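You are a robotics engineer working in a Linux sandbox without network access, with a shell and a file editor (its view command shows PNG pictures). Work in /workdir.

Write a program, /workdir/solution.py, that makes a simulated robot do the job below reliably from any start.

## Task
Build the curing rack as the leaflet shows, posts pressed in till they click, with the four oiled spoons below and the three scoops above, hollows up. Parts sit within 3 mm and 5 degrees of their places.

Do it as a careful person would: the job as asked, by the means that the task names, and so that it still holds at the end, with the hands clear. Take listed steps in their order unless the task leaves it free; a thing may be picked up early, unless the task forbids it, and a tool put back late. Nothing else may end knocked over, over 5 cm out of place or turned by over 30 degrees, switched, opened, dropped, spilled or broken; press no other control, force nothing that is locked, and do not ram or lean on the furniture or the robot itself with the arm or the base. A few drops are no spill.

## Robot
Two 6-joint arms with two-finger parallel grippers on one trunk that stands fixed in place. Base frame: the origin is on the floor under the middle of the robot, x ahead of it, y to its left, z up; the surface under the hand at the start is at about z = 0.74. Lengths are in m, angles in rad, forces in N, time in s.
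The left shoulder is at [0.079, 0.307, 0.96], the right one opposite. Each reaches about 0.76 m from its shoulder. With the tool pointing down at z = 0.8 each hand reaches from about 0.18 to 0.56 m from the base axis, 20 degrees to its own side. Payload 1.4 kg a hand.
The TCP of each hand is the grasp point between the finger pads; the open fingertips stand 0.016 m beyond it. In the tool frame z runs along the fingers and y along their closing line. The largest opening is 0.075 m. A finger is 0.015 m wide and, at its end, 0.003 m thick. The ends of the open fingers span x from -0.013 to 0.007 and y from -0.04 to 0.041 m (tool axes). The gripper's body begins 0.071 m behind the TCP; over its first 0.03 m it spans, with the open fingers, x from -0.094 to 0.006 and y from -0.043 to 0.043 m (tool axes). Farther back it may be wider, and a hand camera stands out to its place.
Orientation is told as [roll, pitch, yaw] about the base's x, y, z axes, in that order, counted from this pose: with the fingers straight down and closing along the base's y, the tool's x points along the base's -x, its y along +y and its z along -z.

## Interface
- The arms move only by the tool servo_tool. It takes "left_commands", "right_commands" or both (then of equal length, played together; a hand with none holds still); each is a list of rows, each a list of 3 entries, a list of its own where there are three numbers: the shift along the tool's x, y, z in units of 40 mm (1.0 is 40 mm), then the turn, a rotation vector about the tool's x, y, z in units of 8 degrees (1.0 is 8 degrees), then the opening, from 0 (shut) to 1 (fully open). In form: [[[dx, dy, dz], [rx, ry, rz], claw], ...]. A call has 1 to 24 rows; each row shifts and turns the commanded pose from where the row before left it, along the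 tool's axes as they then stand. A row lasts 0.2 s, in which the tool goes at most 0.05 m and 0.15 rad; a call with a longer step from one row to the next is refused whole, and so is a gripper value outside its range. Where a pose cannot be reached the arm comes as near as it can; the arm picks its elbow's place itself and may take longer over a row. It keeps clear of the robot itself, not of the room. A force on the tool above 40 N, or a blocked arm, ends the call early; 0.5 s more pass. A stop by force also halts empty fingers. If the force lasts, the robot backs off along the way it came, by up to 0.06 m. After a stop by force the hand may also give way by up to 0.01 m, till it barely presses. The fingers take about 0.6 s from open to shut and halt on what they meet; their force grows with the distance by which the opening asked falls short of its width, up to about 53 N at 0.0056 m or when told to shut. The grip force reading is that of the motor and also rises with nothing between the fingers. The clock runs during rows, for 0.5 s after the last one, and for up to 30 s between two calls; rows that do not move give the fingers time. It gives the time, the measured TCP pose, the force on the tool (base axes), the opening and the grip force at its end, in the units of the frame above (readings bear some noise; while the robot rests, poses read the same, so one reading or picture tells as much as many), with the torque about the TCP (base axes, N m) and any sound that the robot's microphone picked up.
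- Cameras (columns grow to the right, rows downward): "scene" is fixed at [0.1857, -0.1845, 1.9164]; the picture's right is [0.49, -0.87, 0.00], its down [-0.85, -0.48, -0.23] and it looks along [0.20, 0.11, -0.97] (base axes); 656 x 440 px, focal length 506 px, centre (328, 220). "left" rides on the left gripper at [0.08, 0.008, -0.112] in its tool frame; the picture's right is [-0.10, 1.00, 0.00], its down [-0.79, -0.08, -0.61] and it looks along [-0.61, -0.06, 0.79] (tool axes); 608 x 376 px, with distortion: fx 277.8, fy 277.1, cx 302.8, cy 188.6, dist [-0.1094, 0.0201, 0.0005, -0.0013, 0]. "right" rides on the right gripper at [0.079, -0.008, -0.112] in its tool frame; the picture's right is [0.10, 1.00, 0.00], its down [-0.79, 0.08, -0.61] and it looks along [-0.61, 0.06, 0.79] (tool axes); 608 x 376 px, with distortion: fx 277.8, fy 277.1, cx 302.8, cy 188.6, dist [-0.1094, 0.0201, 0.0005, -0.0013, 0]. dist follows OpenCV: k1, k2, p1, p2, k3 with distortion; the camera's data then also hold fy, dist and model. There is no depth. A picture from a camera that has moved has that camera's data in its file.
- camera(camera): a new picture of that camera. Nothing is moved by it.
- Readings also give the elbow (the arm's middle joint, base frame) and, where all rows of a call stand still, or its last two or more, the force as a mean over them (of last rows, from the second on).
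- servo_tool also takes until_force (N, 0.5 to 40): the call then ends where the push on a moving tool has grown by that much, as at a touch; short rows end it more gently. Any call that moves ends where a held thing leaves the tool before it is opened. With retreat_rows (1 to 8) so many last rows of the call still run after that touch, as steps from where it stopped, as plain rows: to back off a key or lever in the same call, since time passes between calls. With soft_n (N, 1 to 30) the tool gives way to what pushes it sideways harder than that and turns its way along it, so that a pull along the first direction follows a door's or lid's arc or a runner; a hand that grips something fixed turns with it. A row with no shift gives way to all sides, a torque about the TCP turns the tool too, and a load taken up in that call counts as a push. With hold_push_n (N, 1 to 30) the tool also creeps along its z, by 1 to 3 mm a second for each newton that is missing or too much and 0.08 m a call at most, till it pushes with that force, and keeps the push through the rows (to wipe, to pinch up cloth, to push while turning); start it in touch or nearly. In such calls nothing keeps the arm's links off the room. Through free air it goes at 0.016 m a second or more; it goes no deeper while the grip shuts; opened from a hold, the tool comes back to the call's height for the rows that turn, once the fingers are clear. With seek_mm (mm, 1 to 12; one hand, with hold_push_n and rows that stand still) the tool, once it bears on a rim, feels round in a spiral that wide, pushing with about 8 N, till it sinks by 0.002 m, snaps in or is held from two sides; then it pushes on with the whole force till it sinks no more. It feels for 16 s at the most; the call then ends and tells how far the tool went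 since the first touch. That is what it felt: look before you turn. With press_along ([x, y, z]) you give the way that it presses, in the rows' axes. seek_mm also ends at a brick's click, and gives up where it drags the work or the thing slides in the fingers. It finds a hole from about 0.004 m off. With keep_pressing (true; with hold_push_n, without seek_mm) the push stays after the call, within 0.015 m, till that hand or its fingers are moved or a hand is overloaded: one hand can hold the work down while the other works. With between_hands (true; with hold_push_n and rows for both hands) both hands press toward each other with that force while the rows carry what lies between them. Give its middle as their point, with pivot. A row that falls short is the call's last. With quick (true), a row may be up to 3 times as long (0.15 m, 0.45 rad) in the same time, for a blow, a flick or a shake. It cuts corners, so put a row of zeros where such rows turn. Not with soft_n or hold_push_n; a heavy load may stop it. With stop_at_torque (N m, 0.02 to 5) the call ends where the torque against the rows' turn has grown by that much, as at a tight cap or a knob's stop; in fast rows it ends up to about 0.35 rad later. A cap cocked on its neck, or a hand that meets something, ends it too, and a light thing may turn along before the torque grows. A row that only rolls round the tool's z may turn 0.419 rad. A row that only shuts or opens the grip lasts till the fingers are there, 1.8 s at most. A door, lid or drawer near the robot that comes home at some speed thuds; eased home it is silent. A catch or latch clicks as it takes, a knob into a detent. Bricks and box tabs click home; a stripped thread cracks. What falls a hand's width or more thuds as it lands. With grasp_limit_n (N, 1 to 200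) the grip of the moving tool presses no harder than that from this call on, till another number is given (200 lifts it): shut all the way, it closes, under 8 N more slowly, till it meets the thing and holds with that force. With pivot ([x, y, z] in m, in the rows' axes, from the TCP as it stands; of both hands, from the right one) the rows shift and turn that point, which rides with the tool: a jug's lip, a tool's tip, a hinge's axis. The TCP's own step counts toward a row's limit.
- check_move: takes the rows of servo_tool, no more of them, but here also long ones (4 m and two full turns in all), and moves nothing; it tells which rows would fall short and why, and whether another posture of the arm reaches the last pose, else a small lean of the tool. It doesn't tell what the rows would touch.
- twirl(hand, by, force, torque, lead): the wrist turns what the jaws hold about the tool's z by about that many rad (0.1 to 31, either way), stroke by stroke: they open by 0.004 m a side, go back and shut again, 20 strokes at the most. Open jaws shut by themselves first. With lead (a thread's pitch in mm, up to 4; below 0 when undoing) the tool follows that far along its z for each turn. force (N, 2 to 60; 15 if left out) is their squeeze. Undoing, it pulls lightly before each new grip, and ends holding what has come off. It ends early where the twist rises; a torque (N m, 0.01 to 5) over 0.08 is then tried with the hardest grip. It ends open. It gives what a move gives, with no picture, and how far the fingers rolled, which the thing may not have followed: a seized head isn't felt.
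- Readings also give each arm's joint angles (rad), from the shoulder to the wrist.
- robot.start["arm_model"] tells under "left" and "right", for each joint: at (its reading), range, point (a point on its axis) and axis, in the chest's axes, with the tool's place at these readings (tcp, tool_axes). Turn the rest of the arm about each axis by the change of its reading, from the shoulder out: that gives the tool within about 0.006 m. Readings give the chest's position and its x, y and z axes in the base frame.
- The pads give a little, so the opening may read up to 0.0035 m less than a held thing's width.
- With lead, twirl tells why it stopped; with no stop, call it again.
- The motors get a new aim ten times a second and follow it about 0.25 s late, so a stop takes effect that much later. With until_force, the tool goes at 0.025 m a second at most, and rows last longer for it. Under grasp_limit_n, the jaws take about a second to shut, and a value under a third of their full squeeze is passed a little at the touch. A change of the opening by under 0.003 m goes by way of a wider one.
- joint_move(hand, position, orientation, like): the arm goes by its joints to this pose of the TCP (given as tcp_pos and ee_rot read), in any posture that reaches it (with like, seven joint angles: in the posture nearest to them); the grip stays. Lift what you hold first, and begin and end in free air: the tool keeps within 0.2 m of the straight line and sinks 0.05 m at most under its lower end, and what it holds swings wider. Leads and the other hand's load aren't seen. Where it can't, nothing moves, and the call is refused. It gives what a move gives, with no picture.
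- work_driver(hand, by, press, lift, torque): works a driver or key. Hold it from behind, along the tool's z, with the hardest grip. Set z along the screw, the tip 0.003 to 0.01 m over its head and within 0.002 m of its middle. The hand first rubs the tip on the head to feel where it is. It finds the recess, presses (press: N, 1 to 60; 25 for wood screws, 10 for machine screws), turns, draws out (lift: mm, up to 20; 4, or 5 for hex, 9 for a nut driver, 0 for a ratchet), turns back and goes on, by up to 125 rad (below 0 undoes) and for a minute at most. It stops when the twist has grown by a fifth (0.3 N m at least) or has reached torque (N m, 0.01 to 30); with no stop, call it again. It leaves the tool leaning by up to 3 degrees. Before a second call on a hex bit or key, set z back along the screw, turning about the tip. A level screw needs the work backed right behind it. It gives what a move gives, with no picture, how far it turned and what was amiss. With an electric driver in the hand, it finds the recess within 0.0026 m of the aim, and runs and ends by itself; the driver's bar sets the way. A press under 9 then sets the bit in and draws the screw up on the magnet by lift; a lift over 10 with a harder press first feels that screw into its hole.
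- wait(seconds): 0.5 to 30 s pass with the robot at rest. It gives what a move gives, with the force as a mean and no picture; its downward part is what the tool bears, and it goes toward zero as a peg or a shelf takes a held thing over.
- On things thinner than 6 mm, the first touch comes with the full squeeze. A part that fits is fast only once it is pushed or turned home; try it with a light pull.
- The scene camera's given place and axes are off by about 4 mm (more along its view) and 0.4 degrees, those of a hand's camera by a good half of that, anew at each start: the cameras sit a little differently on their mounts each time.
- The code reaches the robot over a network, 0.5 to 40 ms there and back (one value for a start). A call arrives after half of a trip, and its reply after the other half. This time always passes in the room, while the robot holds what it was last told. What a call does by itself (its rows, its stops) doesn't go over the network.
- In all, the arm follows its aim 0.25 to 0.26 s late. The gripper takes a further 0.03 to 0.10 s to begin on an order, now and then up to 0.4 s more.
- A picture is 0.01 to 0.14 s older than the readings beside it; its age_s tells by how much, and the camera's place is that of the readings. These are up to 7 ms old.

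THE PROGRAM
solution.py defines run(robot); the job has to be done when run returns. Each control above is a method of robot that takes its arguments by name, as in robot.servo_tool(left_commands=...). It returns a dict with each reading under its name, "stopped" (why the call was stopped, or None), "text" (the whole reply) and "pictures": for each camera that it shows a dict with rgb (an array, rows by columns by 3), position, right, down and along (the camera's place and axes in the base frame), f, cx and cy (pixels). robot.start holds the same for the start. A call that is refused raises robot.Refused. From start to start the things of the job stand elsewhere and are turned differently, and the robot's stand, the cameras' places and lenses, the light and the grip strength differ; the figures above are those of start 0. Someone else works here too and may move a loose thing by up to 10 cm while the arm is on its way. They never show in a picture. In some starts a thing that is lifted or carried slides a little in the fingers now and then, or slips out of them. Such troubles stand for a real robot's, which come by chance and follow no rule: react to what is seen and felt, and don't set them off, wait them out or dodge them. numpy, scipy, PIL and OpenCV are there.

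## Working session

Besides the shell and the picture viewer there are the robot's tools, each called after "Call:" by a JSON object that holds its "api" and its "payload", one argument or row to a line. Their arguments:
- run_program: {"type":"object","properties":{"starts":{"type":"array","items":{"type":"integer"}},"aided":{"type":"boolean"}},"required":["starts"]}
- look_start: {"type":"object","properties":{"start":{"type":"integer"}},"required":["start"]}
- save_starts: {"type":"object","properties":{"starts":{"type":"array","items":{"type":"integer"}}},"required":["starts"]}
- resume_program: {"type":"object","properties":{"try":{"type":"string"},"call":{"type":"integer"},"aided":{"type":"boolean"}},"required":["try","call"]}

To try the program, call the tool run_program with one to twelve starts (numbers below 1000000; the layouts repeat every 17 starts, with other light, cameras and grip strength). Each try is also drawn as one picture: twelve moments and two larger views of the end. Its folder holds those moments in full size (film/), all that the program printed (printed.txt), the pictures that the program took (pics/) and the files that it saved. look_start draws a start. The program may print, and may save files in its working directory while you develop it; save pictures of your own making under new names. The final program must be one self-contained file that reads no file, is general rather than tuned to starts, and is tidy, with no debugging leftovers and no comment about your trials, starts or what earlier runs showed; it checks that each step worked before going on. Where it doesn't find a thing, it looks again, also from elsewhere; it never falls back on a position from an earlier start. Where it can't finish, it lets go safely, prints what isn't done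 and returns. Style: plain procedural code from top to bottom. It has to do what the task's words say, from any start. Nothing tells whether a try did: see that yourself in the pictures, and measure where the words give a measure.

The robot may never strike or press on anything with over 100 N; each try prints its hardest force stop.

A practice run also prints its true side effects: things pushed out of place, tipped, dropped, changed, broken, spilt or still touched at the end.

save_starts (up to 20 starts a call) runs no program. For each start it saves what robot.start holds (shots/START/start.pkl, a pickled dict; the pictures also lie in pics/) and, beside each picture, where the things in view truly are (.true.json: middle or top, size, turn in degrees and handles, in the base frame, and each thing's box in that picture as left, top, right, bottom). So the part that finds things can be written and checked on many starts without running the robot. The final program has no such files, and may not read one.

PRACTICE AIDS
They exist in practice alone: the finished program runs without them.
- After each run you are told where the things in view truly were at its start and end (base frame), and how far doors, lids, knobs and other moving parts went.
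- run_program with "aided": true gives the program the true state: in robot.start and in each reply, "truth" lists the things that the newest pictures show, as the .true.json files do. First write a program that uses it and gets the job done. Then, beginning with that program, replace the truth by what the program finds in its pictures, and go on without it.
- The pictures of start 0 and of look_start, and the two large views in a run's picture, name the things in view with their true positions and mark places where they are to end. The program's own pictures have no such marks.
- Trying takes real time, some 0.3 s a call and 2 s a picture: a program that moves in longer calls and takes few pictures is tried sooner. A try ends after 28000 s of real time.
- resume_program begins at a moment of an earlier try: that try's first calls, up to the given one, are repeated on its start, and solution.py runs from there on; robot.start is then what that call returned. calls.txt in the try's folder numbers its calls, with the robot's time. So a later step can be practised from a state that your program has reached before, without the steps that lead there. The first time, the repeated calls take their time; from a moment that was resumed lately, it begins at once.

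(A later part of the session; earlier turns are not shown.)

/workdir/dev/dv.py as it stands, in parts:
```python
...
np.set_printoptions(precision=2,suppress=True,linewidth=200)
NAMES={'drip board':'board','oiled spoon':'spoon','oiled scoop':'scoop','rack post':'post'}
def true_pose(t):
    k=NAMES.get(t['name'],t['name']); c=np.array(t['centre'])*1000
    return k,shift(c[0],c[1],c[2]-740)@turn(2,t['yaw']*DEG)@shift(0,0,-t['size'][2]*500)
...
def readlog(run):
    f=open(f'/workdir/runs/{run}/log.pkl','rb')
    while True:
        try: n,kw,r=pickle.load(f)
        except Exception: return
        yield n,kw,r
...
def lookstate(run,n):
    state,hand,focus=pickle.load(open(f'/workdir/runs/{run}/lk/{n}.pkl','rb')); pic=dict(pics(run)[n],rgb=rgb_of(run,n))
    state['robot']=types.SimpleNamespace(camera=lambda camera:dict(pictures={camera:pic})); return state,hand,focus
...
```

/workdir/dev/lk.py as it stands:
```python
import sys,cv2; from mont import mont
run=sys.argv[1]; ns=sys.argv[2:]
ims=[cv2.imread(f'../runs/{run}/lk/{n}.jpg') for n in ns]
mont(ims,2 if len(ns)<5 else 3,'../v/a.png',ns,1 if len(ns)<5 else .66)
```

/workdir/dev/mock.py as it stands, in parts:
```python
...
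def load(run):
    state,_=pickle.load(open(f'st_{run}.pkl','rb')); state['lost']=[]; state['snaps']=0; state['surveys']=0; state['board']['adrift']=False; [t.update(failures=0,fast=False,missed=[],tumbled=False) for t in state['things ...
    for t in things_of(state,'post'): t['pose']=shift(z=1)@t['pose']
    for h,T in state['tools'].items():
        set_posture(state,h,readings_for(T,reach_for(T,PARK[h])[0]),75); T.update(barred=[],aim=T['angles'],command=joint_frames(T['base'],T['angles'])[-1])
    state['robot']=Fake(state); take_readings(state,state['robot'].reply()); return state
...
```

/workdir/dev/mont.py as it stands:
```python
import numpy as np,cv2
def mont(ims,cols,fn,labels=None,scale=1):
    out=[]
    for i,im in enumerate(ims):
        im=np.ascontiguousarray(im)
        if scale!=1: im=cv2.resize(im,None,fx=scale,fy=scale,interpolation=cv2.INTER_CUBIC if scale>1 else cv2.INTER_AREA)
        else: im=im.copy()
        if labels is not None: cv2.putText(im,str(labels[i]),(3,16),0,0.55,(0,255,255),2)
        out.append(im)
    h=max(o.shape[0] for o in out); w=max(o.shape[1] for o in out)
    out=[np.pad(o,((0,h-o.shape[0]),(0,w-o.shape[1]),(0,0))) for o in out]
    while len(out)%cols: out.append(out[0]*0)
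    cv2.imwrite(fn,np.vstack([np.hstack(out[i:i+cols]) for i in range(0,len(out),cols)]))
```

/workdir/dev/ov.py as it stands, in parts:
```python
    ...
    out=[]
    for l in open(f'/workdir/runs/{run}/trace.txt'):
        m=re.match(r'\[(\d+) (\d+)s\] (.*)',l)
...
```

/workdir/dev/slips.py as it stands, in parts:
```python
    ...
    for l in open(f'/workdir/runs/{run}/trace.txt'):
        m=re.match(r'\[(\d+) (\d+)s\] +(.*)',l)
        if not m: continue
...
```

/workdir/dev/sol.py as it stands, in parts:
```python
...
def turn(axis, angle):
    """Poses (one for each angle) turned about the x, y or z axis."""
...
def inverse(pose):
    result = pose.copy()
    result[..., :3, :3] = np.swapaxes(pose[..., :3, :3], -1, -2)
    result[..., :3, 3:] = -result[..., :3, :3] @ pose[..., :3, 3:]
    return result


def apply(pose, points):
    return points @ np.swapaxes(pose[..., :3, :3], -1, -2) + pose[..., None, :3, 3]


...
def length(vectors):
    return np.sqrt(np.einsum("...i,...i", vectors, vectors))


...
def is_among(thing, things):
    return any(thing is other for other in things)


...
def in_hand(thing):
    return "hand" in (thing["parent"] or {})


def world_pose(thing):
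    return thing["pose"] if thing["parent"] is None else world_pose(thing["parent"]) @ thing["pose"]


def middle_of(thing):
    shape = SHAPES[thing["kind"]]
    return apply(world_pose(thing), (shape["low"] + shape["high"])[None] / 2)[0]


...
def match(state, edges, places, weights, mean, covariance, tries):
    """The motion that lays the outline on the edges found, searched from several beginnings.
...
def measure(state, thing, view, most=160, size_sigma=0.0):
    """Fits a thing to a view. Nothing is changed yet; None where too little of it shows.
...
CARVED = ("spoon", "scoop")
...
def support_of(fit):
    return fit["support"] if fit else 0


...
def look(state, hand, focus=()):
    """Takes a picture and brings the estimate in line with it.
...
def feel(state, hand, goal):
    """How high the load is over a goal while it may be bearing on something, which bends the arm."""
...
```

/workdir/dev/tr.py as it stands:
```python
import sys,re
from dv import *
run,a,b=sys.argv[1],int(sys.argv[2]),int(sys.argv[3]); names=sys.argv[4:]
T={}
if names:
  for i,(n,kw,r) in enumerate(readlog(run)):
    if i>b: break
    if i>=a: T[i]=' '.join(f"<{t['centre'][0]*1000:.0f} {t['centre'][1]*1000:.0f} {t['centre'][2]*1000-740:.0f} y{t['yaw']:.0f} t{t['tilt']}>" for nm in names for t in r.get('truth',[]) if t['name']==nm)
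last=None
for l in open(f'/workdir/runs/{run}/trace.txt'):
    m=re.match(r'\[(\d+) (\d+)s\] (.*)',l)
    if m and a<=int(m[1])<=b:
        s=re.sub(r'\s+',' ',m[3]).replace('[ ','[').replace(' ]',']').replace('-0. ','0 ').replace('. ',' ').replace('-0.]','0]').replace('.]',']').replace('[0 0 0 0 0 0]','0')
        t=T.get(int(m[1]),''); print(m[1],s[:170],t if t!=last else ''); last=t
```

```bash
cd /workdir/dev; python - <<'EOF'
from dv import *
import collections
C=collections.Counter()
for s in range(17):
    T={}
    for f in glob.glob(f"/workdir/shots/{s}/pics/*.true.json"):
        for t in json.load(open(f))['things']: T[(t['name'],tuple(t['centre']))]=t
    print(s,sorted((tuple(np.round(np.array(t['size'])*1000).astype(int).tolist())) for t in T.values() if t['name'] in('oiled scoop',)),sorted((tuple(np.round(np.array(t['size'])*1000).astype(int).tolist())) for t in T.values() if t['name'] in('oiled spoon',)))
EOF
python ov.py 016_start81 016_start73 016_start77 016_start68| sed 's/.*\(scohancom\)/\1/'; grep -h "STEP scoop \|STEP spoon [TF]" ../runs/016_*/trace.txt; cat ../src/40_fit.py | sed -n 130,284p
```

```text
0 [(114, 49, 20), (114, 49, 20), (114, 49, 20)] [(172, 40, 12), (172, 40, 12), (172, 40, 12), (172, 40, 12)]
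1 [(114, 49, 20), (114, 49, 20), (114, 49, 20)] [(172, 40, 12), (172, 40, 12), (172, 40, 12), (172, 40, 12)]
2 [(114, 49, 20), (114, 49, 20), (114, 49, 20)] [(172, 40, 12), (172, 40, 12), (172, 40, 12), (172, 40, 12)]
3 [(114, 49, 20), (114, 49, 20), (114, 49, 20)] [(172, 40, 12), (172, 40, 12), (172, 40, 12), (172, 40, 12)]
4 [(114, 49, 20), (114, 49, 20), (114, 49, 20)] [(172, 40, 12), (172, 40, 12), (172, 40, 12), (172, 40, 12)]
5 [(114, 49, 20), (114, 49, 20), (114, 49, 20)] [(172, 40, 12), (172, 40, 12), (172, 40, 12), (172, 40, 12)]
6 [(114, 49, 20), (114, 49, 20), (114, 49, 20)] [(172, 40, 12), (172, 40, 12), (172, 40, 12), (172, 40, 12)]
7 [(114, 49, 20), (114, 49, 20), (114, 49, 20)] [(172, 40, 12), (172, 40, 12), (172, 40, 12), (172, 40, 12)]
8 [(114, 49, 20), (114, 49, 20), (114, 49, 20)] [(172, 40, 12), (172, 40, 12), (172, 40, 12), (172, 40, 12)]
9 [(114, 49, 20), (114, 49, 20), (114, 49, 20)] [(172, 40, 12), (172, 40, 12), (172, 40, 12), (172, 40, 12)]
10 [(114, 49, 20), (114, 49, 20), (114, 49, 20)] [(172, 40, 12), (172, 40, 12), (172, 40, 12), (172, 40, 12)]
11 [(114, 49, 20), (114, 49, 20), (114, 49, 20)] [(172, 40, 12), (172, 40, 12), (172, 40, 12), (172, 40, 12)]
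12 [(114, 49, 20), (114, 49, 20), (114, 49, 20)] [(172, 40, 12), (172, 40, 12), (172, 40, 12), (172, 40, 12)]
13 [(114, 49, 20), (114, 49, 20), (114, 49, 20)] [(172, 40, 12), (172, 40, 12), (172, 40, 12), (172, 40, 12)]
14 [(114, 49, 20), (114, 49, 20), (114, 49, 20)] [(172, 40, 12), (172, 40, 12), (172, 40, 12), (172, 40, 12)]
15 [(114, 49, 20), (114, 49, 20), (114, 49, 20)] [(172, 40, 12), (172, 40, 12), (172, 40, 12), (172, 40, 12)]
16 [(114, 49, 20), (114, 49, 20), (114, 49, 20)] [(172, 40, 12), (172, 40, 12), (172, 40, 12), (172, 40, 12)]
scohancom:r20 [0.2 0.4]F (1248s) | 780 sco:l28s13b FORGET@796:scoop FORGET@796:scoop STOP@807 !line_up !lay !put FORGET@836:scoop T[6.5 0 ] ID9-> [] | 864 sco:r21 [0.3 0.6] | 903 sco:l26s2b [0.2 0 ] | 941 sco:l30 [1.5 0.7] | 1006 sco:l32 [0.6 2.6] (1703s)
scohancom:r49s13 [0.2 0.4]F (1119s) | 683 sco:l37 T[1.4 0 ] | 708 sco:r30 [0.9 1.2] | 750 sco:l38 T[1.9 0 ] | 775 sco:r38 [1.3 1.1] | 843 sco:l35 T[2.2 0 ] | 870 sco:l0 [0.4 0.6] | 928 sco:l10 [0.7 0.7] (1584s)
scohancom:r14s7 [0.2 0.2]F (1228s) | 751 sco:l33 [0.7 0 ] | 782 sco:l34 [1.4 1.2] | 835 sco:r38 [1 0.] | 875 sco:l16 [1.4 2.4] | 915 sco:l20 [0.9 2.3] (1562s)
scohancom:r10 [0.7 0.2]F (1107s) | 674 sco:l42s5 FORGET@698:scoop T[1 0.] ASIDE ID3-> [] | 708 sco:r20 [1.4 1.2] | 775 sco:l38 [1.2 1.7] | 806 sco:l43s15 [0.5 0 ] | 840 sco:r30 [0.8 0 ] (1480s)
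[451 752s] STEP spoon True [1.5 1. ] [0.6 0.6] [1.1 0.5] [1.7 0.9]
[611 1010s] STEP scoop bowl comb True [0.2 0.2]
[674 1107s] STEP scoop handle comb True [0.6 0.2]
[883 1480s] STEP scoop True [2.  0.9] [1.1 1.6] [1.8 0.8]
[418 680s] STEP spoon True [1.2 0.7] [0.5 0.7] [0.6 1.8] [0.3 0.4]
[609 975s] STEP scoop bowl comb True [0.9 0.4]
[683 1119s] STEP scoop handle comb True [0.4 0.5]
[959 1584s] STEP scoop True [1.8 0.9] [0.7 0.8] [0.5 0.6]
[449 730s] STEP spoon True [0.7 0.4] [0.7 1.3] [0.4 1.2] [1.7 0.7]
[619 996s] STEP scoop bowl comb True [0.9 0.2]
[674 1094s] STEP scoop handle comb True [0.4 0.5]
[835 1404s] STEP scoop True [0.9 0.7] [0.7 1.1] [0.3 0.9]
[480 804s] STEP spoon True [0.8 1.1] [0.4 1.1] [0.6 0.6] [0.6 0.9]
[668 1120s] STEP scoop bowl comb True [1.  0.3]
[732 1219s] STEP scoop handle comb True [1.1 0.2]
[936 1556s] STEP scoop True [0.9 1.7] [1.  1.1] [1.2 0.7]
[465 755s] STEP spoon True [0.5 0.9] [0.5 2. ] [0.5 0.5] [0.7 0.5]
[645 1041s] STEP scoop bowl comb True [0.2 0.3]
[723 1161s] STEP scoop handle comb True [1.2 0.2]
[922 1528s] STEP scoop True [1.  0.7] [1.4 1.5] [1.3 0.9]
[457 716s] STEP spoon True [0.7 0.7] [1.  0.4] [0.9 2.2] [1.  0.7]
[659 1063s] STEP scoop bowl comb True [1.  0.1]
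[751 1228s] STEP scoop handle comb True [0.3 0.2]
[954 1562s] STEP scoop True [2.1 2.1] [0.2 0.9] [1.3 2.8]
[448 748s] STEP spoon True [0.4 0.9] [1.  1.6] [1.  2.3] [1.1 0.4]
[619 1021s] STEP scoop bowl comb True [0.6 0.2]
[700 1164s] STEP scoop handle comb True [0.6 0.1]
[813 1349s] STEP scoop True [0.9 1.5] [0.5 1.6] [0.9 0.7]
[438 707s] STEP spoon True [0.6 2. ] [0.3 0.5] [0.8 2. ] [0.8 0.1]
[610 982s] STEP scoop bowl comb True [1.  0.3]
[651 1046s] STEP scoop handle comb True [0.8 0.1]
[830 1355s] STEP scoop True [1.7 0.6] [0.7 0.8] [0.4 1. ]
[581 908s] STEP spoon True [1.1 0.6] [1.2 1.1] [0.9 1. ] [1.1 1.6]
[741 1164s] STEP scoop bowl comb True [0.4 0.1]
[799 1249s] STEP scoop handle comb True [0.5 0.2]
[1111 1756s] STEP scoop True [0.9 0.5] [1.4 1.1] [1.1 1. ]
[517 824s] STEP spoon True [1.  0.9] [1.2 0.1] [0.4 1. ] [1.1 0.7]
[701 1120s] STEP scoop bowl comb True [1.1 0.3]
[780 1248s] STEP scoop handle comb True [0.3 0.5]
[1039 1703s] STEP scoop True [0.5 0.4] [1.5 2.7] [1.9 0.7]
[466 750s] STEP spoon True [0.6 1.4] [0.4 1.1] [0.5 0.7] [0.6 0.4]
[643 1033s] STEP scoop bowl comb True [1.1 0.2]
[707 1138s] STEP scoop handle comb True [0.5 0.1]
[804 1408s] STEP scoop False
[1088 1691s] STEP spoon True [1.  0.7] [0.9 0.8] [1.1 0.9] [0.2 0.7]
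[1319 2046s] STEP scoop bowl comb True [0.7 0.3]
[1360 2106s] STEP scoop handle comb True [1.2 0.3]
    return distance, owner, material, colour


def outline(scene, index, view, camera, most):
    """Points on the edges of a thing that should show in a view, with the colours beside them."""
    thing, pose = scene[index]
    shape = SHAPES[thing["kind"]]
    to_camera = inverse(camera) @ pose
    eye = inverse(to_camera)[:3, 3]
    front = ((eye - shape["points"])[:, None] * shape["normals"]).sum(-1) > 0
    chosen = np.flatnonzero((front[:, 0] != front[:, 1]) | front[:, 0] & shape["sharp"])
    points, tangents = shape["points"][chosen], shape["tangents"][chosen]
    pixels = project(view, apply(to_camera, points))
    along = project(view, apply(to_camera, points + 0.2 * tangents)) - pixels
    spans = length(along) / 0.2 * shape["spans"][chosen] * in_picture(view, pixels, 3)
    step = max(3, spans.sum() / most)
    picks = np.searchsorted(np.cumsum(spans), np.arange(step / 2, spans.sum(), step))
    if len(picks) < 6:
        return None
    points, pixels, along = points[picks], pixels[picks], unit(along[picks])
    across = unit(np.cross(points - eye, tangents[picks]))
    sideways = along[:, ::-1] * [1, -1]
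    scale = ((project(view, apply(to_camera, points + 0.2 * across)) - pixels) * sideways).sum(1) / 0.2
    sideways, scale = sideways * np.sign(scale)[:, None], np.maximum(abs(scale), 0.05)
    beside = points + np.array([-2.2, -0.3, 0.3, 2.2])[:, None, None] * across / scale[:, None]
    hits = render(scene, view, camera, unit(beside - eye).reshape(-1, 3) @ pose[:3, :3].T)
    distance, owner, material, colour = [h.reshape((4, -1) + h.shape[1:]) for h in hits]
    before = distance < length(points - eye) - 1.5
    good = ~(before[1] & before[2]) & ~(before & (owner != index)).any(0) & (material != UNSEEN).all(0)
    good &= (length(colour[1] - colour[2]) > 0.1) & (length(colour[0] - colour[3]) > 0.15)
    for outer, inner in ((0, 1), (3, 2)):
        rounded = shape["smooth"] & (owner[outer] == index) & (owner[inner] == index)
        good &= rounded | (length(colour[outer] - colour[inner]) < 0.3)
    if good.sum() < 6:
        return None
    return dict(pixels=pixels[good], along=along[good], sideways=sideways[good], step=step,
                rows=(scale[:, None] * np.c_[across, np.cross(points, across)])[good],
                outward=((owner[0] == index) * 1.0 - (owner[3] == index))[good],
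                colours=colour[::3, good], materials=material[::3, good], points=points[good])


def edge_peaks(view, edges, reach):
    """For each outline point the likeliest edges within reach pixels: offsets and weights.

    Shadows darken both sides of an edge, so a change of hue counts for more than one of brightness.
    """
    offsets = np.arange(-int(reach) * 2 - 8, int(reach) * 2 + 9) / 2
    lines = edges["pixels"][:, None] + offsets[:, None] * edges["sideways"][:, None]
    profile = sum(sample(view["rgb"], (lines + k * edges["along"][:, None]).astype(np.float32))
                  for k in (-1.2, 0, 1.2)) / 3
    change, grey = profile[:, 2:] - profile[:, :-2], unit(profile[:, 1:-1] + 3)
    slope = np.sqrt((change ** 2).sum(-1) - 0.92 * (change * grey).sum(-1) ** 2 + 1e-3)
    left, middle, right = slope[:, 2:-4], slope[:, 3:-3], slope[:, 4:-2]
    seen = np.stack([profile[:, :-8], profile[:, 8:]])
    expected = np.minimum(plain_colour(edges["colours"] + view["table"]), 255)[:, :, None]
    light = (seen.sum(-1, keepdims=True) + 6) / (expected.sum(-1, keepdims=True) + 6)
    hues = (log_colour(seen) - log_colour(expected * light))[..., 1:] / LOOKS[edges["materials"], 2, None, 1:]
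    common, apart = np.log(light[0] * light[1])[..., 0] / 2, np.log(light[0] / light[1])[..., 0]
    misfit = ((hues[0] + hues[1]) ** 2 / 4 + (hues[0] - hues[1]) ** 2 / 2).sum(-1)
    misfit += (common / np.where(common < 0, 0.7, 0.35)) ** 2 + (apart / 0.42) ** 2
    strength = np.clip((middle - 0.8) / (0.6 + 0.012 * profile[:, 4:-4].mean(-1)), 0, 1)
    weight = ((middle > left) & (middle >= right)) * strength / (1 + (misfit / 10) ** 2)
    place = offsets[4:-4] + 0.25 * (right - left) / np.maximum(2 * middle - left - right, 1e-6)
    best = np.argsort(-weight, 1)[:, :4]
    weight = np.take_along_axis(weight, best, 1)
    return np.take_along_axis(place, best, 1) * (weight > 0), weight


def match(state, edges, places, weights, mean, covariance, tries):
    """The motion that lays the outline on the edges found, searched from several beginnings.

    A seventh number takes up how much fatter or thinner than life the thing shows.
    """
    rows, mean = np.c_[edges["rows"], edges["outward"]], np.r_[mean, 0]
    covariance = block_diag(covariance, SWELL_SIGMA ** 2)
    precision = np.linalg.inv(covariance)
    spread = np.sqrt(((rows @ covariance) * rows).sum(1).mean())
    guesses = state["random"].normal(size=(tries, 7)) @ np.linalg.cholesky(covariance).T * 1.3 + mean
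    guesses[0] = 0
    products = (rows[:, :, None] * rows[:, None]).reshape(-1, 49)
    worth = 1 / (1 + len(rows) / 40)
    for sigma in np.geomspace(max(1.2, spread * 0.5), 0.8, 10):
        errors = places - (guesses @ rows.T)[..., None]
        likely = weights * np.exp(-0.5 * (errors / sigma) ** 2)
        total = likely.sum(-1) + 0.1
        information = ((likely.sum(-1) / total) @ products).reshape(-1, 7, 7) * worth / sigma ** 2
        gradient = ((likely * places).sum(-1) / total) @ rows * worth / sigma ** 2
        guesses = np.linalg.solve(information + precision, (gradient + precision @ mean)[..., None])[..., 0]
    surprise = ((guesses - mean) @ precision * (guesses - mean)).sum(1)
    best = np.argmax(np.log(total).sum(1) / 4 - surprise / 2)
    information, gradient = information[best], gradient[best]
    share = information[:6, 6] / (information[6, 6] + precision[6, 6])
    return dict(twist=guesses[best, :6], surprise=surprise[best], support=likely[best].max(-1).mean(),
                information=information[:6, :6] - np.outer(share, information[6, :6]),
                gradient=gradient[:6] - share * gradient[6])


def measure(state, thing, view, most=160, size_sigma=0.0):
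    """Fits a thing to a view. Nothing is changed yet; None where too little of it shows.

    Size_sigma is the share by which its size, and so its distance, may mislead.
    """
    camera = state["tools"][view["hand"]]["camera"]
    scene = stage(state, view)
    index = [t is thing for t, _ in scene].index(True)
    pose, eye = scene[index][1], world_pose(camera)
    rows = jacobian(state, thing, pose) - jacobian(state, camera, pose)
    noise = np.diag(VIEW_SIGMA ** 2)
    covariance = rows @ state["covariance"] @ rows.T + noise
    twist, fit = np.zeros(6), None
    for attempt in range(4):
        scene[index] = (thing, pose @ motion(twist))
        edges = outline(scene, index, view, eye, most)
        if edges is None:
            return None
        spread = np.sqrt(((edges["rows"] @ covariance) * edges["rows"]).sum(1).max())
        reach = np.clip(2.5 * spread + 2, 3, 30 if attempt == 0 else 5)
        places, weights = edge_peaks(view, edges, reach)
        fit = match(state, edges, places, weights, -twist, covariance,
                    24 if attempt == 0 and reach > 5 else 1)
        gradient = fit["gradient"] + fit["information"] @ twist
        twist = twist + fit["twist"]
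        if abs(edges["rows"] @ fit["twist"]).max() < 1.5:
            break
    sight = size_sigma * (inverse(pose) @ eye)[:3, 3]
    noise[:3, :3] += np.outer(sight, sight)
    soften = np.linalg.inv(np.eye(6) + fit["information"] @ noise)
    fit.update(rows=rows, information=soften @ fit["information"], gradient=soften @ gradient,
               twist=twist, shown=len(edges["rows"]) * edges["step"], edges=edges)
    return fit


def presence(state, thing, view):
    """Of 100 points in a thing, how many show like it in a view, and how many like the background."""
    camera = world_pose(state["tools"][view["hand"]]["camera"])
    points = apply(world_pose(thing), SHAPES[thing["kind"]]["inside"])
    pixels = project(view, apply(inverse(camera), points))
    shown = in_picture(view, pixels, 3)
    if not shown.any():
        return 0, 0
    rays = unit(points[shown] - camera[:3, 3])
    others = [entry for entry in stage(state, view) if entry[0] is not thing]
    front, behind = render([(thing, world_pose(thing))], view, camera, rays), render(others, view, camera, rays)
    seen = log_colour(sample(view["rgb"], pixels[None, shown])[0])
    own, other = [log_colour(np.minimum(plain_colour(hit[3] + view["table"]), 255)) for hit in (front, behind)]
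    spread = [0.6, 0.08, 0.12]
    telling = (front[0] < behind[0]) & (length((own - other) / spread) > 2) & (behind[2] != UNSEEN)
    alike = length((seen - own) / spread) < length((seen - other) / spread)
    return (telling & alike).sum(), (telling & ~alike).sum()


def accept(state, fit):
    fuse(state, fit["rows"], fit["information"], fit["gradient"])
```

```bash
cd /workdir/dev; cat > rel.py <<'EOF'
# carved puts on the board: estimate before release, truth before and after
from dv import *
import re
for run in sys.argv[1:]:
    L=[r.get('truth',[]) for n,kw,r in readlog(run)]; lines=open(f'/workdir/runs/{run}/trace.txt').read().split('\n'); feel=None
    for l in lines:
        m=re.match(r'\[(\d+) (\d+)s\] +(.*)',l)
        if not m: continue
        n,s=int(m[1]),m[3]
        if s.startswith('feel'): feel=(n,s[s.index('['):])
        if s.startswith('lower'): low=s[s.index('->')+3:s.index(']',s.index('->'))+1]
        if s.startswith('PLAN'): plan=re.sub(r'\s+',' ',s[s.index('tilt'):s.index(' w ')]) if 'tilt' in s else ''
        q=re.match(r'put True (scoop) board \[ *(\S+) +(\S+) +(\S+) *\] off (.*)',s)
        if q:
            g=np.array([float(q[2]),float(q[3]),90]); out=[]
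            for k in (feel[0],feel[0]+1,n):
                T=L[k]; bb=[t for TT in L[:k+1] for t in TT if t['name']=='drip board'][-1]; B=true_pose(bb)[1]
                if B[1,0]>0: B=B@turn(2,np.pi)
                c=[(apply(inverse(B),(np.array(t['centre'])*1000-[0,0,740])[None])[0]-g,t) for t in T if t['name']=='oiled scoop']; c=[x for x in c if length(x[0])<20]
                out.append(f"<{c[0][0][1]:.1f} {c[0][0][0]:.1f} {c[0][0][2]:.0f} t{c[0][1]['tilt']}>" if c else '<>')
            print(run[-2:],n,plan,'feel',re.sub(r'\s+',' ',feel[1]),*out,q[5])
EOF
python rel.py 016_start68 016_start73 016_start74 016_start75 016_start76 016_start77 016_start78 016_start79 016_start80 016_start81
```

```text
68 775 tilt 20 pinch [-18. 0. 6.] feel [-1. -0.3 0.8 -0.5 0.9 -0.4] <-2.0 0.7 1 t2> <-2.1 -0.3 0 t0> <-2.1 -0.3 0 t0> [1.4 1.2] 
68 806 tilt 38 pinch [-18. 0. 6.] feel [-1.2 0.7 -1.3 0.2 0.4 0. ] <0.5 -0.5 0 t1> <0.5 -0.5 0 t0> <0.5 -0.5 0 t0> [1.2 1.7] 
68 834 tilt 43 pinch [-13. 0. 8.5] feel [-0.5 -0.1 -0.7 -0.1 -0.1 -0. ] <3.1 0.3 4 t2> <3.1 0.3 0 t0> <3.1 0.3 0 t0> [0.5 0. ] 
68 876 tilt 30 pinch [-18. 0. 6.] feel [ 0.8 -0.1 0.4 -0.2 0.2 0.2] <0.0 -0.6 2 t2> <0.0 -0.6 0 t0> <1.0 -1.6 0 t0> [0.8 0. ] 
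73 750 tilt 30 pinch [-18. 0. 6.] feel [-0.6 -0.6 0.1 -0.6 0.4 -0.1] <1.2 0.4 1 t1> <1.2 0.4 0 t0> <1.2 0.4 0 t0> [0.9 1.2] 
73 843 tilt 38 pinch [-18. 0. 6.] feel [-0.9 -0.9 -0.1 -1. 1. -1. ] <4.5 0.5 0 t0> <5.5 -0.5 0 t0> <5.5 -0.5 0 t0> [1.3 1.1] 
73 928 tilt 0 pinch [-26. 0. 6.] feel [-0.5 -0.3 -0.3 1. 0.6 0.1] <0.8 -0.7 0 t1> <0.8 -0.7 0 t0> <0.8 -0.7 0 t0> [0.4 0.6] 
73 953 tilt 10 pinch [-26. 0. 6.] feel [-0.8 -0. 0.2 -0.4 0.9 0.2] <-0.5 -0.7 1 t1> <-0.5 -0.7 0 t0> <-0.5 -0.7 0 t0> [0.7 0.7] 
74 730 tilt 20 pinch [-18. 0. 6.] feel [-0.5 0.8 -0.6 -0.2 0.7 -0. ] <0.7 -0.2 0 t1> <0.7 -0.2 0 t0> <0.7 -0.2 0 t0> [0.5 0.6] 
74 800 tilt 30 pinch [-18. 0. 6.] feel [-0.4 -0.2 -0.1 -0.1 0.3 0.2] <0.5 -0.2 1 t1> <0.5 -0.2 0 t0> <0.5 -0.2 0 t0> [0.2 1.3] 
74 828 tilt 20 pinch [-18. 0. 6.] feel [ 0.3 0.5 -0.2 0.1 0.7 0.2] <0.3 -0.2 2 t1> <-0.7 -0.2 0 t0> <-0.7 -0.2 0 t0> [0.1 0.5] 
75 795 tilt 10 pinch [-26. 0. 6.] feel [-1.1 -0.1 -0.1 0.8 0.7 0.1] <-0.8 -0.7 1 t2> <-0.8 -0.7 0 t0> <-0.8 -0.7 0 t0> [1.  0.7] 
75 824 tilt 23 pinch [-18. 0. 6.] feel [-0.7 -0.6 0.2 0.7 -0.1 0. ] <0.6 -1.6 1 t2> <0.6 -1.6 0 t1> <0.6 -1.6 0 t1> [0.9 0.6] 
75 868 tilt 39 pinch [-18. 0. 6.] feel [ 0.8 -0. 0.7 0.5 1. 0. ] <8.8 -0.4 0 t1> <8.8 -0.4 0 t0> <8.8 -0.4 0 t0> [3.6 0.5] 
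75 895 tilt 30 pinch [-18. 0. 6.] feel [ 0.4 0.6 -0.3 0.2 -0.1 0.5] <5.8 -0.5 0 t0> <6.8 -0.5 0 t0> <6.8 -0.5 0 t0> [2.  1.4] 
75 930 tilt 30 pinch [-18. 0. 6.] feel [-0.2 -0.2 -0.1 0.1 -0.2 -0.3] <1.8 -0.6 1 t3> <1.8 -0.6 0 t0> <1.8 -0.6 0 t0> [0.9 1.4] 
76 788 tilt 10 pinch [-26. 0. 6.] feel [ 0.1 0.5 0.3 -0.4 0.9 0. ] <0.1 -1.4 1 t2> <-0.9 -1.5 0 t0> <-0.9 -1.5 0 t0> [0.7 0.7] 
76 881 tilt 30 pinch [-18. 0. 6.] feel [-0. 0.1 -0.7 -0.3 0.5 0.3] <0.6 -1.5 1 t1> <0.6 -1.5 0 t0> <0.6 -1.5 0 t0> [1.1 1.6] 
76 916 tilt 10 pinch [-26. 0. 6.] feel [ 0.3 -0.8 0.1 0.5 0. 0.1] <1.0 -0.5 1 t1> <1.0 -0.5 0 t0> <1.0 -0.5 0 t0> [1.1 0.7] 
77 782 tilt 33 pinch [-11. 0. 6.] feel [-0.6 0.5 -0.1 0.1 -0. 0.4] <0.4 -0.8 1 t1> <0.4 -0.8 0 t2> <0.4 -0.8 0 t2> [0.7 0. ] 
77 835 tilt 34 pinch [-11. 0. 6.] feel [-1.1 0.6 0.2 -0.6 -0. 0.4] <0.5 -0.8 1 t1> <0.5 -0.8 0 t1> <0.5 -0.8 0 t1> [1.4 1.2] 
77 875 tilt 38 pinch [-18. 0. 6.] feel [-1. 0.1 0.4 -1. 0.2 0.6] <2.4 -0.8 1 t1> <2.4 -0.8 0 t0> <2.4 -0.8 0 t0> [1. 0.] 
77 908 tilt 16 pinch [-18. 0. 6.] feel [-0.2 -1.1 -0.1 -0.2 0.1 0.2] <3.7 0.2 2 t2> <3.7 0.2 0 t0> <3.7 0.2 0 t0> [1.4 2.4] 
77 947 tilt 20 pinch [-26. 0. 6.] feel [-0.3 -0.6 -0.7 -0.1 0.1 -0.1] <1.7 -0.8 1 t1> <1.7 -0.8 0 t3> <1.7 -0.8 0 t3> [0.9 2.3] 
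78 741 tilt 20 pinch [-18. 0. 6.] feel [-0.4 0.4 -0.3 0.6 0.6 0.3] <0.2 -0.6 0 t1> <0.2 -0.6 0 t0> <0.2 -0.6 0 t0> [0.7 0.6] 
78 773 tilt 30 pinch [-18. 0. 6.] feel [-0.5 -0.8 -0.4 -0.3 0.4 0.2] <-0.5 -0.7 1 t2> <-0.5 -0.7 0 t0> <-0.5 -0.7 0 t0> [0.4 0.8] 
78 807 tilt 30 pinch [-18. 0. 6.] feel [-0.1 -0.2 -0.4 -0.2 0.5 0.4] <0.8 -0.7 1 t2> <0.8 -0.7 0 t0> <0.8 -0.7 0 t0> [0.2 0.9] 
79 725 tilt 27 pinch [-13. 0. 8.5] feel [-0. -0.3 0.3 -0.1 0.9 0.1] <1.5 -1.0 0 t1> <1.5 0.0 0 t0> <1.5 0.0 0 t0> [1.5 0.6] 
79 754 tilt 32 pinch [-18. 0. 6.] feel [-0.3 0.7 -0.7 0.5 1. 0.4] <0.5 -1.0 0 t1> <0.5 -1.0 0 t0> <0.5 -1.0 0 t0> [0.4 0.9] 
79 793 tilt 10 pinch [-26. 0. 6.] feel [-0.1 0. 0.7 0.7 0. 0.3] <3.5 -1.0 0 t4> <4.5 -1.0 0 t1> <4.5 -1.0 0 t1> [3.1 0.8] 
79 824 tilt 30 pinch [-18. 0. 6.] feel [-1. 0.5 -0.8 0.4 0.4 0.6] <0.5 -1.0 1 t2> <0.5 -1.0 0 t1> <0.5 -1.0 0 t1> [0.2 1.4] 
80 860 tilt 20 pinch [-18. 0. 6.] feel [ 0.8 -0.7 -0.9 -0.4 0.5 -0.5] <-0.6 -0.8 0 t1> <-0.7 0.2 0 t0> <-0.7 0.2 0 t0> [0.3 0.8] 
80 940 tilt 30 pinch [-18. 0. 6.] feel [ 0.5 -0.7 0.4 0.1 0.5 -0.3] <4.5 0.2 0 t0> <6.5 -0.7 0 t0> <6.5 -0.7 0 t0> [3.9 1.3] 
80 976 tilt 30 pinch [-18. 0. 6.] feel [-0.2 0.3 -0.1 0. -0.2 0.1] <3.5 -0.8 0 t1> <3.5 -0.8 0 t1> <3.5 -0.8 0 t1> [0.3 0. ] 
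80 1062 tilt 30 pinch [-18. 0. 6.] feel [-0.6 1.1 0.1 -0.9 -0.4 0.9] <-0.3 -0.9 2 t2> <-0.3 -0.9 0 t0> <0.7 0.2 0 t0> [0.5 1.4] 
80 1105 tilt 38 pinch [-18. 0. 6.] feel [-0.6 0.4 -0.4 -0.6 -0.1 0. ] <0.5 -1.8 1 t2> <0.5 -0.8 0 t1> <0.5 -0.8 0 t1> [0.6 1. ] 
81 903 tilt 21 pinch [-18. 0. 6.] feel [ 0.2 0.4 -0.4 0.4 -0. -0. ] <0.5 -1.0 1 t2> <0.5 -1.0 0 t0> <0.5 -1.0 0 t0> [0.3 0.6] 
81 941 tilt 26 pinch [30. 0. 17.] feel [ 0.2 -0. -0.3 0.2 -0.2 -0.2] <-3.3 -8.2 5 t4> <-3.4 -7.2 4 t6> <-3.4 -7.2 4 t6> [0.2 0. ] 
81 1000 tilt 30 pinch [-18. 0. 6.] feel [-0.1 1.1 -0.1 0.3 0.2 0.5] <-2.2 -0.6 2 t2> <-3.1 -0.8 0 t0> <-3.1 -0.8 0 t0> [1.5 0.7] 
81 1033 tilt 32 pinch [-18. 0. 6.] feel [-0.4 -0.6 -0.2 0.1 0.2 0. ] <0.5 0.4 4 t1> <1.5 0.5 0 t1> <1.5 0.5 0 t1> [0.6 2.6] 
```

```bash
cd /workdir/dev; cat > inh.py <<'EOF'
# estimate (before each look) of the focus thing against truth, in the thing's own axes, and its pose in the tool
from dv import *
run,a,b=sys.argv[1],int(sys.argv[2]),int(sys.argv[3])
L=[r.get('truth',[]) for n,kw,r in readlog(run)]
for n in range(a,b+1):
    if not os.path.exists(f'/workdir/runs/{run}/lk/{n}.pkl'): continue
    state,hand,focus=lookstate(run,n); cs=[t for t in focus if t['kind'] in CARVED]
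    if not cs: continue
    t=cs[0]; T=state['tools'][hand]; s=''
    for k in range(2):
        c=middle_of(t); tr=min([np.array(x['centre'])*1000-[0,0,740] for x in L[n] if x['name'].startswith('oiled')] or [np.zeros(3)],key=lambda p:length(p-c))
        s+=f" true-est {((tr-c)@world_pose(t)[:3,:3]).round(1)} intool {apply(inverse(T['pose']),c[None])[0].round(1)}"
        if k==0:
            v=look(state,hand,focus)
    f=measure(state,t,v) if is_among(t,state['things']) else None
    bb=[x for TT in L[:n+1] for x in TT if x['name']=='drip board'][-1]
    print(n,'H' if in_hand(t) else '-',s,'board',((np.array(bb['centre'])*1000-[0,0,740]-middle_of(state['board']))@world_pose(t)[:3,:3]).round(1),f"s{support_of(f):.2f}")
EOF
python inh.py 016_start75 824 930; python inh.py 016_start80 900 976
```

```text
824 -  true-est [ 5.1 -2.  -0.2] intool [16.4  2.5 48.3] true-est [ 6.  -2.6 -0.2] intool [16.6  3.  47.5] board [ 4.5 -3.6 -0.1] s0.46
827 -  true-est [-1.  -9.9 -1. ] intool [ 1.9 -0.3 46. ] true-est [-1.  -9.9 -1. ] intool [ 3.1 -0.3 46.3] board [-1.6 -5.5 -0.5] s0.42
830 -  true-est [-1.  -9.9 -1. ] intool [-14.4   0.7  24.1] true-est [-1.  -9.8 -1. ] intool [-13.9   0.5  24.6] board [-1.6 -5.5 -0.5] s0.34
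834 H  true-est [ 5.9 -8.7 -1.4] intool [-14.    0.2  23.3] true-est [ 6.7 -9.6 -2.2] intool [-15.2   0.7  21.5] board [-1.6 -5.5 -0.4] s0.50
837 H  true-est [10.9 -3.7 -0.8] intool [-15.2   0.7  21.5] true-est [10.8 -2.9 -1.5] intool [-15.2   0.7  21.5] board [ 4.1 -3.7 -0.1] s0.51
841 H  true-est [11.4 -3.  -2.1] intool [-15.2   0.7  21.5] true-est [11.5 -2.9 -2.1] intool [-15.1   0.8  21.4] board [ 4.1 -3.7 -0.1] s0.53
845 H  true-est [12.4 -1.8 -1.7] intool [-15.1   0.8  21.4] true-est [12.2 -2.7 -1.9] intool [-15.1   0.8  21.4] board [ 4.2 -3.6 -0.1] s0.43
849 H  true-est [12.6 -2.9 -2.4] intool [-15.1   0.8  21.4] true-est [12.4 -3.2 -2.8] intool [-15.1   0.8  21.4] board [ 4.  -3.5 -0.2] s0.26
860 H  true-est [11.6 -3.6 -2.3] intool [-15.1   0.8  21.4] true-est [11.9 -3.4 -1.8] intool [-15.1   0.8  21.4] board [ 4.  -3.6 -0. ] s0.36
864 H  true-est [12.6 -3.4 -0.7] intool [-15.1   0.8  21.4] true-est [12.6 -3.2 -2.1] intool [-15.1   0.8  21.4] board [ 3.9 -3.6 -0.1] s0.43
868 -  true-est [12.8 -3.5 -0.3] intool [ 5.8  0.  51. ] true-est [ 9.6 -4.  -1.1] intool [ 2.8  0.3 52.3] board [ 3.7 -4.  -0.2] s0.47
871 -  true-est [ 9.6 -4.  -1.1] intool [ 2.   0.6 46.1] true-est [ 8.6 -4.5 -1.1] intool [ 1.6  1.6 46.9] board [ 3.5 -4.3 -0.2] s0.48
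874 -  true-est [ 8.6 -4.5 -1.1] intool [-17.4   1.2  12.3] true-est [ 8.7 -4.2 -1.1] intool [-17.1   0.7  12.5] board [ 3.6 -3.9 -0.1] s0.44
878 H  true-est [ 9.3 -2.8 -1.9] intool [-17.8   0.2  11.9] true-est [ 9.5 -3.6 -1.2] intool [-18.1   0.7  11.9] board [ 3.8 -3.8 -0.1] s0.58
881 H  true-est [ 9.1 -4.2  0.1] intool [-18.1   0.7  11.9] true-est [ 8.8 -3.8 -0.8] intool [-18.1   0.7  11.9] board [ 3.6 -3.8 -0.1] s0.53
884 H  true-est [ 9.2 -4.7 -0.6] intool [-18.1   0.7  11.9] true-est [ 9.2 -4.2 -0.7] intool [-18.1   0.8  11.9] board [ 3.5 -3.9 -0.1] s0.51
888 H  true-est [ 8.9 -4.3 -1.3] intool [-18.1   0.8  11.9] true-est [ 8.9 -3.9 -1.3] intool [-18.1   0.8  11.9] board [ 3.5 -4.  -0.1] s0.45
891 H  true-est [ 9.5 -4.5  0.1] intool [-18.1   0.8  11.9] true-est [ 9.6 -4.  -1.4] intool [-18.1   0.8  11.9] board [ 3.4 -4.  -0.2] s0.37
895 -  true-est [10.5 -4.5 -0.2] intool [ 3.4  2.4 41. ] true-est [ 8.7 -3.8 -0.9] intool [ 1.2  0.9 41.1] board [ 3.2 -3.6 -0.3] s0.49
898 -  true-est [ 4.  -4.   0.2] intool [ 67.9 -41.4 101. ] true-est [ 3.7 -3.4  0.2] intool [ 70.1 -40.9 101.5] board [ 3.2 -3.  -0.1] s0.72
902 -  true-est [ 3.7 -3.4  0.2] intool [-69.7  38.5 101.6] true-est [ 3.4 -3.7  0.3] intool [-68.3  38.1 102.5] board [ 3.2 -3.3 -0.1] s0.65
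905 -  true-est [ 4.  -3.4  1.5] intool [ 7.3  0.7 47. ] true-est [ 4.  -3.3  0.8] intool [ 7.8  0.  46.8] board [ 3.2 -3.3 -0.1] s0.52
908 -  true-est [ 4.  -3.3  0.8] intool [-19.9  -0.5  15.2] true-est [ 4.1 -3.5  0.7] intool [-19.9   0.2  15.1] board [ 3.2 -3.4 -0. ] s0.44
913 H  true-est [ 4.4 -2.8 -0.6] intool [-17.2   0.2  12.4] true-est [ 4.8 -3.3  0.4] intool [-17.3   0.6  12.5] board [ 3.3 -3.4 -0.2] s0.58
916 H  true-est [ 4.9 -2.3  0.6] intool [-17.3   0.6  12.5] true-est [ 4.8 -3.   0.4] intool [-17.3   0.6  12.5] board [ 3.4 -3.3 -0.1] s0.54
920 H  true-est [ 6.2 -2.5  1.1] intool [-17.3   0.6  12.5] true-est [ 5.7 -2.7  0.3] intool [-17.2   0.6  12.5] board [ 3.4 -3.3 -0.1] s0.55
924 H  true-est [ 5.3 -2.4  0.9] intool [-17.2   0.6  12.5] true-est [ 5.5 -2.6  0.9] intool [-17.2   0.6  12.5] board [ 3.4 -3.3 -0.1] s0.48
926 H  true-est [ 6.  -2.5  0.9] intool [-17.2   0.6  12.5] true-est [ 5.9 -2.4  0.3] intool [-17.2   0.6  12.5] board [ 3.4 -3.3 -0.1] s0.44
930 -  true-est [ 5.9 -2.6 -0.2] intool [ 4.8 -1.2 42.9] true-est [ 4.9 -3.5 -0.2] intool [ 3.7 -0.6 43.2] board [ 3.5 -4.1 -0. ] s0.54
903 H  true-est [ 7.6  7.8 -1.1] intool [-15.6   0.2  19.2] true-est [ 7.5  7.5 -2.7] intool [-17.    0.3  17.6] board [ 9.  5. -0.] s0.59
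906 H  true-est [-1.3 10.8 -1. ] intool [-17.    0.3  17.6] true-est [-1.   9.  -1.3] intool [-17.2   1.3  18.2] board [-4.9  8.9 -0.2] s0.57
910 H  true-est [-1.1  6.8 -1.6] intool [-17.2   1.3  18.2] true-est [-2.1  8.5 -1.5] intool [-17.3   1.3  18.3] board [-5.3  8.3 -0.2] s0.54
920 H  true-est [-1.8  8.3 -1.5] intool [-17.3   1.3  18.3] true-est [-1.9  8.6 -1.2] intool [-17.3   1.2  18.3] board [-5.3  8.3 -0.2] s0.53
924 H  true-est [-2.   8.4 -0.7] intool [-17.3   1.2  18.3] true-est [-1.9  8.1 -1.4] intool [-17.1   1.1  18.2] board [-5.4  8.2 -0.2] s0.48
932 H  true-est [-1.9  8.6 -1.9] intool [-17.1   1.1  18.2] true-est [-1.7  8.5 -1.5] intool [-17.1   1.1  18.2] board [-5.4  8.2 -0.2] s0.45
936 H  true-est [-1.2  8.9 -0.6] intool [-17.1   1.1  18.2] true-est [-1.3  8.3 -1.8] intool [-17.1   1.1  18.2] board [-5.4  8.2 -0.2] s0.44
940 -  true-est [ 0.9  9.9 -0.2] intool [ 6.6 -0.1 45.8] true-est [-2.8  9.4 -1.1] intool [ 2.  -0.2 46.5] board [-5.6  8.7 -0.2] s0.47
943 -  true-est [-2.8  9.4 -1.1] intool [ 2.8  0.7 47.3] true-est [-2.9  9.4 -1. ] intool [ 3.6  0.2 48.5] board [-5.7  8.6 -0.1] s0.48
946 -  true-est [-2.9  9.4 -1. ] intool [-17.4  -0.1  13.5] true-est [-3.1  9.2 -1.2] intool [-17.1   0.5  13.6] board [-5.8  8.3 -0.1] s0.49
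950 H  true-est [-2.9  8.  -2.9] intool [-17.5   0.2  13.2] true-est [-3.1  9.1 -1.1] intool [-17.5   0.4  13.4] board [-5.5  8.2 -0.2] s0.57
953 H  true-est [-1.4  7.5  0.8] intool [-17.5   0.4  13.4] true-est [-2.4  8.4 -0.4] intool [-17.5   0.4  13.5] board [-5.4  8.  -0.2] s0.57
959 H  true-est [-2.5  7.5 -1.3] intool [-17.5   0.4  13.5] true-est [-2.8  8.5 -0.3] intool [-17.5   0.4  13.5] board [-5.3  8.  -0.2] s0.44
961 H  true-est [-2.8  8.1 -1.7] intool [-17.5   0.4  13.5] true-est [-2.7  8.2 -1.3] intool [-17.4   0.4  13.5] board [-5.4  8.  -0.3] s0.46
966 H  true-est [-2.5  8.   0.8] intool [-17.4   0.4  13.5] true-est [-3.2  8.1 -0.9] intool [-17.5   0.3  13.5] board [-5.5  7.8 -0.2] s0.47
968 H  true-est [-2.6  8.5 -1.4] intool [-17.5   0.3  13.5] true-est [-2.5  8.4 -1. ] intool [-17.5   0.3  13.5] board [-5.4  7.8 -0.2] s0.41
972 H  true-est [-1.5  8.4 -0.2] intool [-17.5   0.3  13.5] true-est [-2.1  8.  -1.4] intool [-17.5   0.3  13.5] board [-5.4  7.8 -0.2] s0.40
976 -  true-est [-1.6  8.4 -0.3] intool [ 2.1 -2.4 42.3] true-est [-1.2  8.6 -0.3] intool [ 2.3 -1.7 41.6] board [-5.1  8.  -0.3] s0.52
```

```bash
cd /workdir/dev; python lk.py 016_start75 827 830 834 864 871 898 908 913 926; python tr.py 016_start75 824 836 'oiled scoop' | cut -c1-260
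```

```text
824  look left tool [0.3 0.1 0.1 0 0.1 0] scoop [-0.2 1 0 0.1 0.4 0.4] board [0.4 -0.7 0 0 0 0] <575 624 24 y70 t7> <514 137 90 y2 t0> <513 204 90 y3 t1>
824  put True scoop board [0 9.5 80] off [0.9 0.6]  
824 PLAN scoop [-66 9.5 80] left at [557.5 603.3 33.9] tilt 39 pinch [-18 0 6] w 25.0 cost 3.4 skew 0 roll -2 
826  travel left [556.6 603.1 64.5] True err [-0.6 -0.2 -2.8] 
827  look left tool [-1.1 -0.1 -0.3 0 -0.1 -0.1] scoop 0 
828  slide [556.8 603.1 59.5] err [-1.8 0.3 -0.7] [-0.2 0.4 -0.3] F [-11.2 -5 1.1] 
829  slide [557.6 603.3 33.9] err [0.7 -0.2 0.5] [-0.5 0.1 0] F [-1.7 0.3 3] 
830  look left tool [-0.4 0.2 -0.5 0 0 0] scoop 0 
830  settle [0.5 -0.2 1.2] -> [0.5 -0.2 1.2] [-0.1 0.4 0.3] n 0 e1.04 
831  claw 0 -> 17.6 <577 630 24 y70 t0> <514 137 90 y2 t0> <513 204 90 y3 t1>
832  slide [558 603.9 36.9] err [2.2 0.7 0.1] [0 -0.2 -0.1] F [-11.8 -5.4 1.1] <579 631 28 y70 t1> <514 137 90 y2 t0> <513 204 90 y3 t1>
833  slide [558 603.9 68.2] err [-0.2 -0.7 -7.8] [-0.4 0.4 0.3] F [0.4 1.2 -4.4] <576 630 49 y70 t1> <514 137 90 y2 t0> <513 204 90 y3 t1>
834  look left tool [1.6 0.5 1.1 -0.1 0.2 0.1] scoop [0.5 0.3 2.2 -1.1 -5.4 -1.3] 
834  pick True 
836  travel left [479.3 269.3 120] True err [0.4 -1.5 -1.5] <516 267 111 y2 t2> <514 137 90 y2 t0> <513 204 90 y3 t1>
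```

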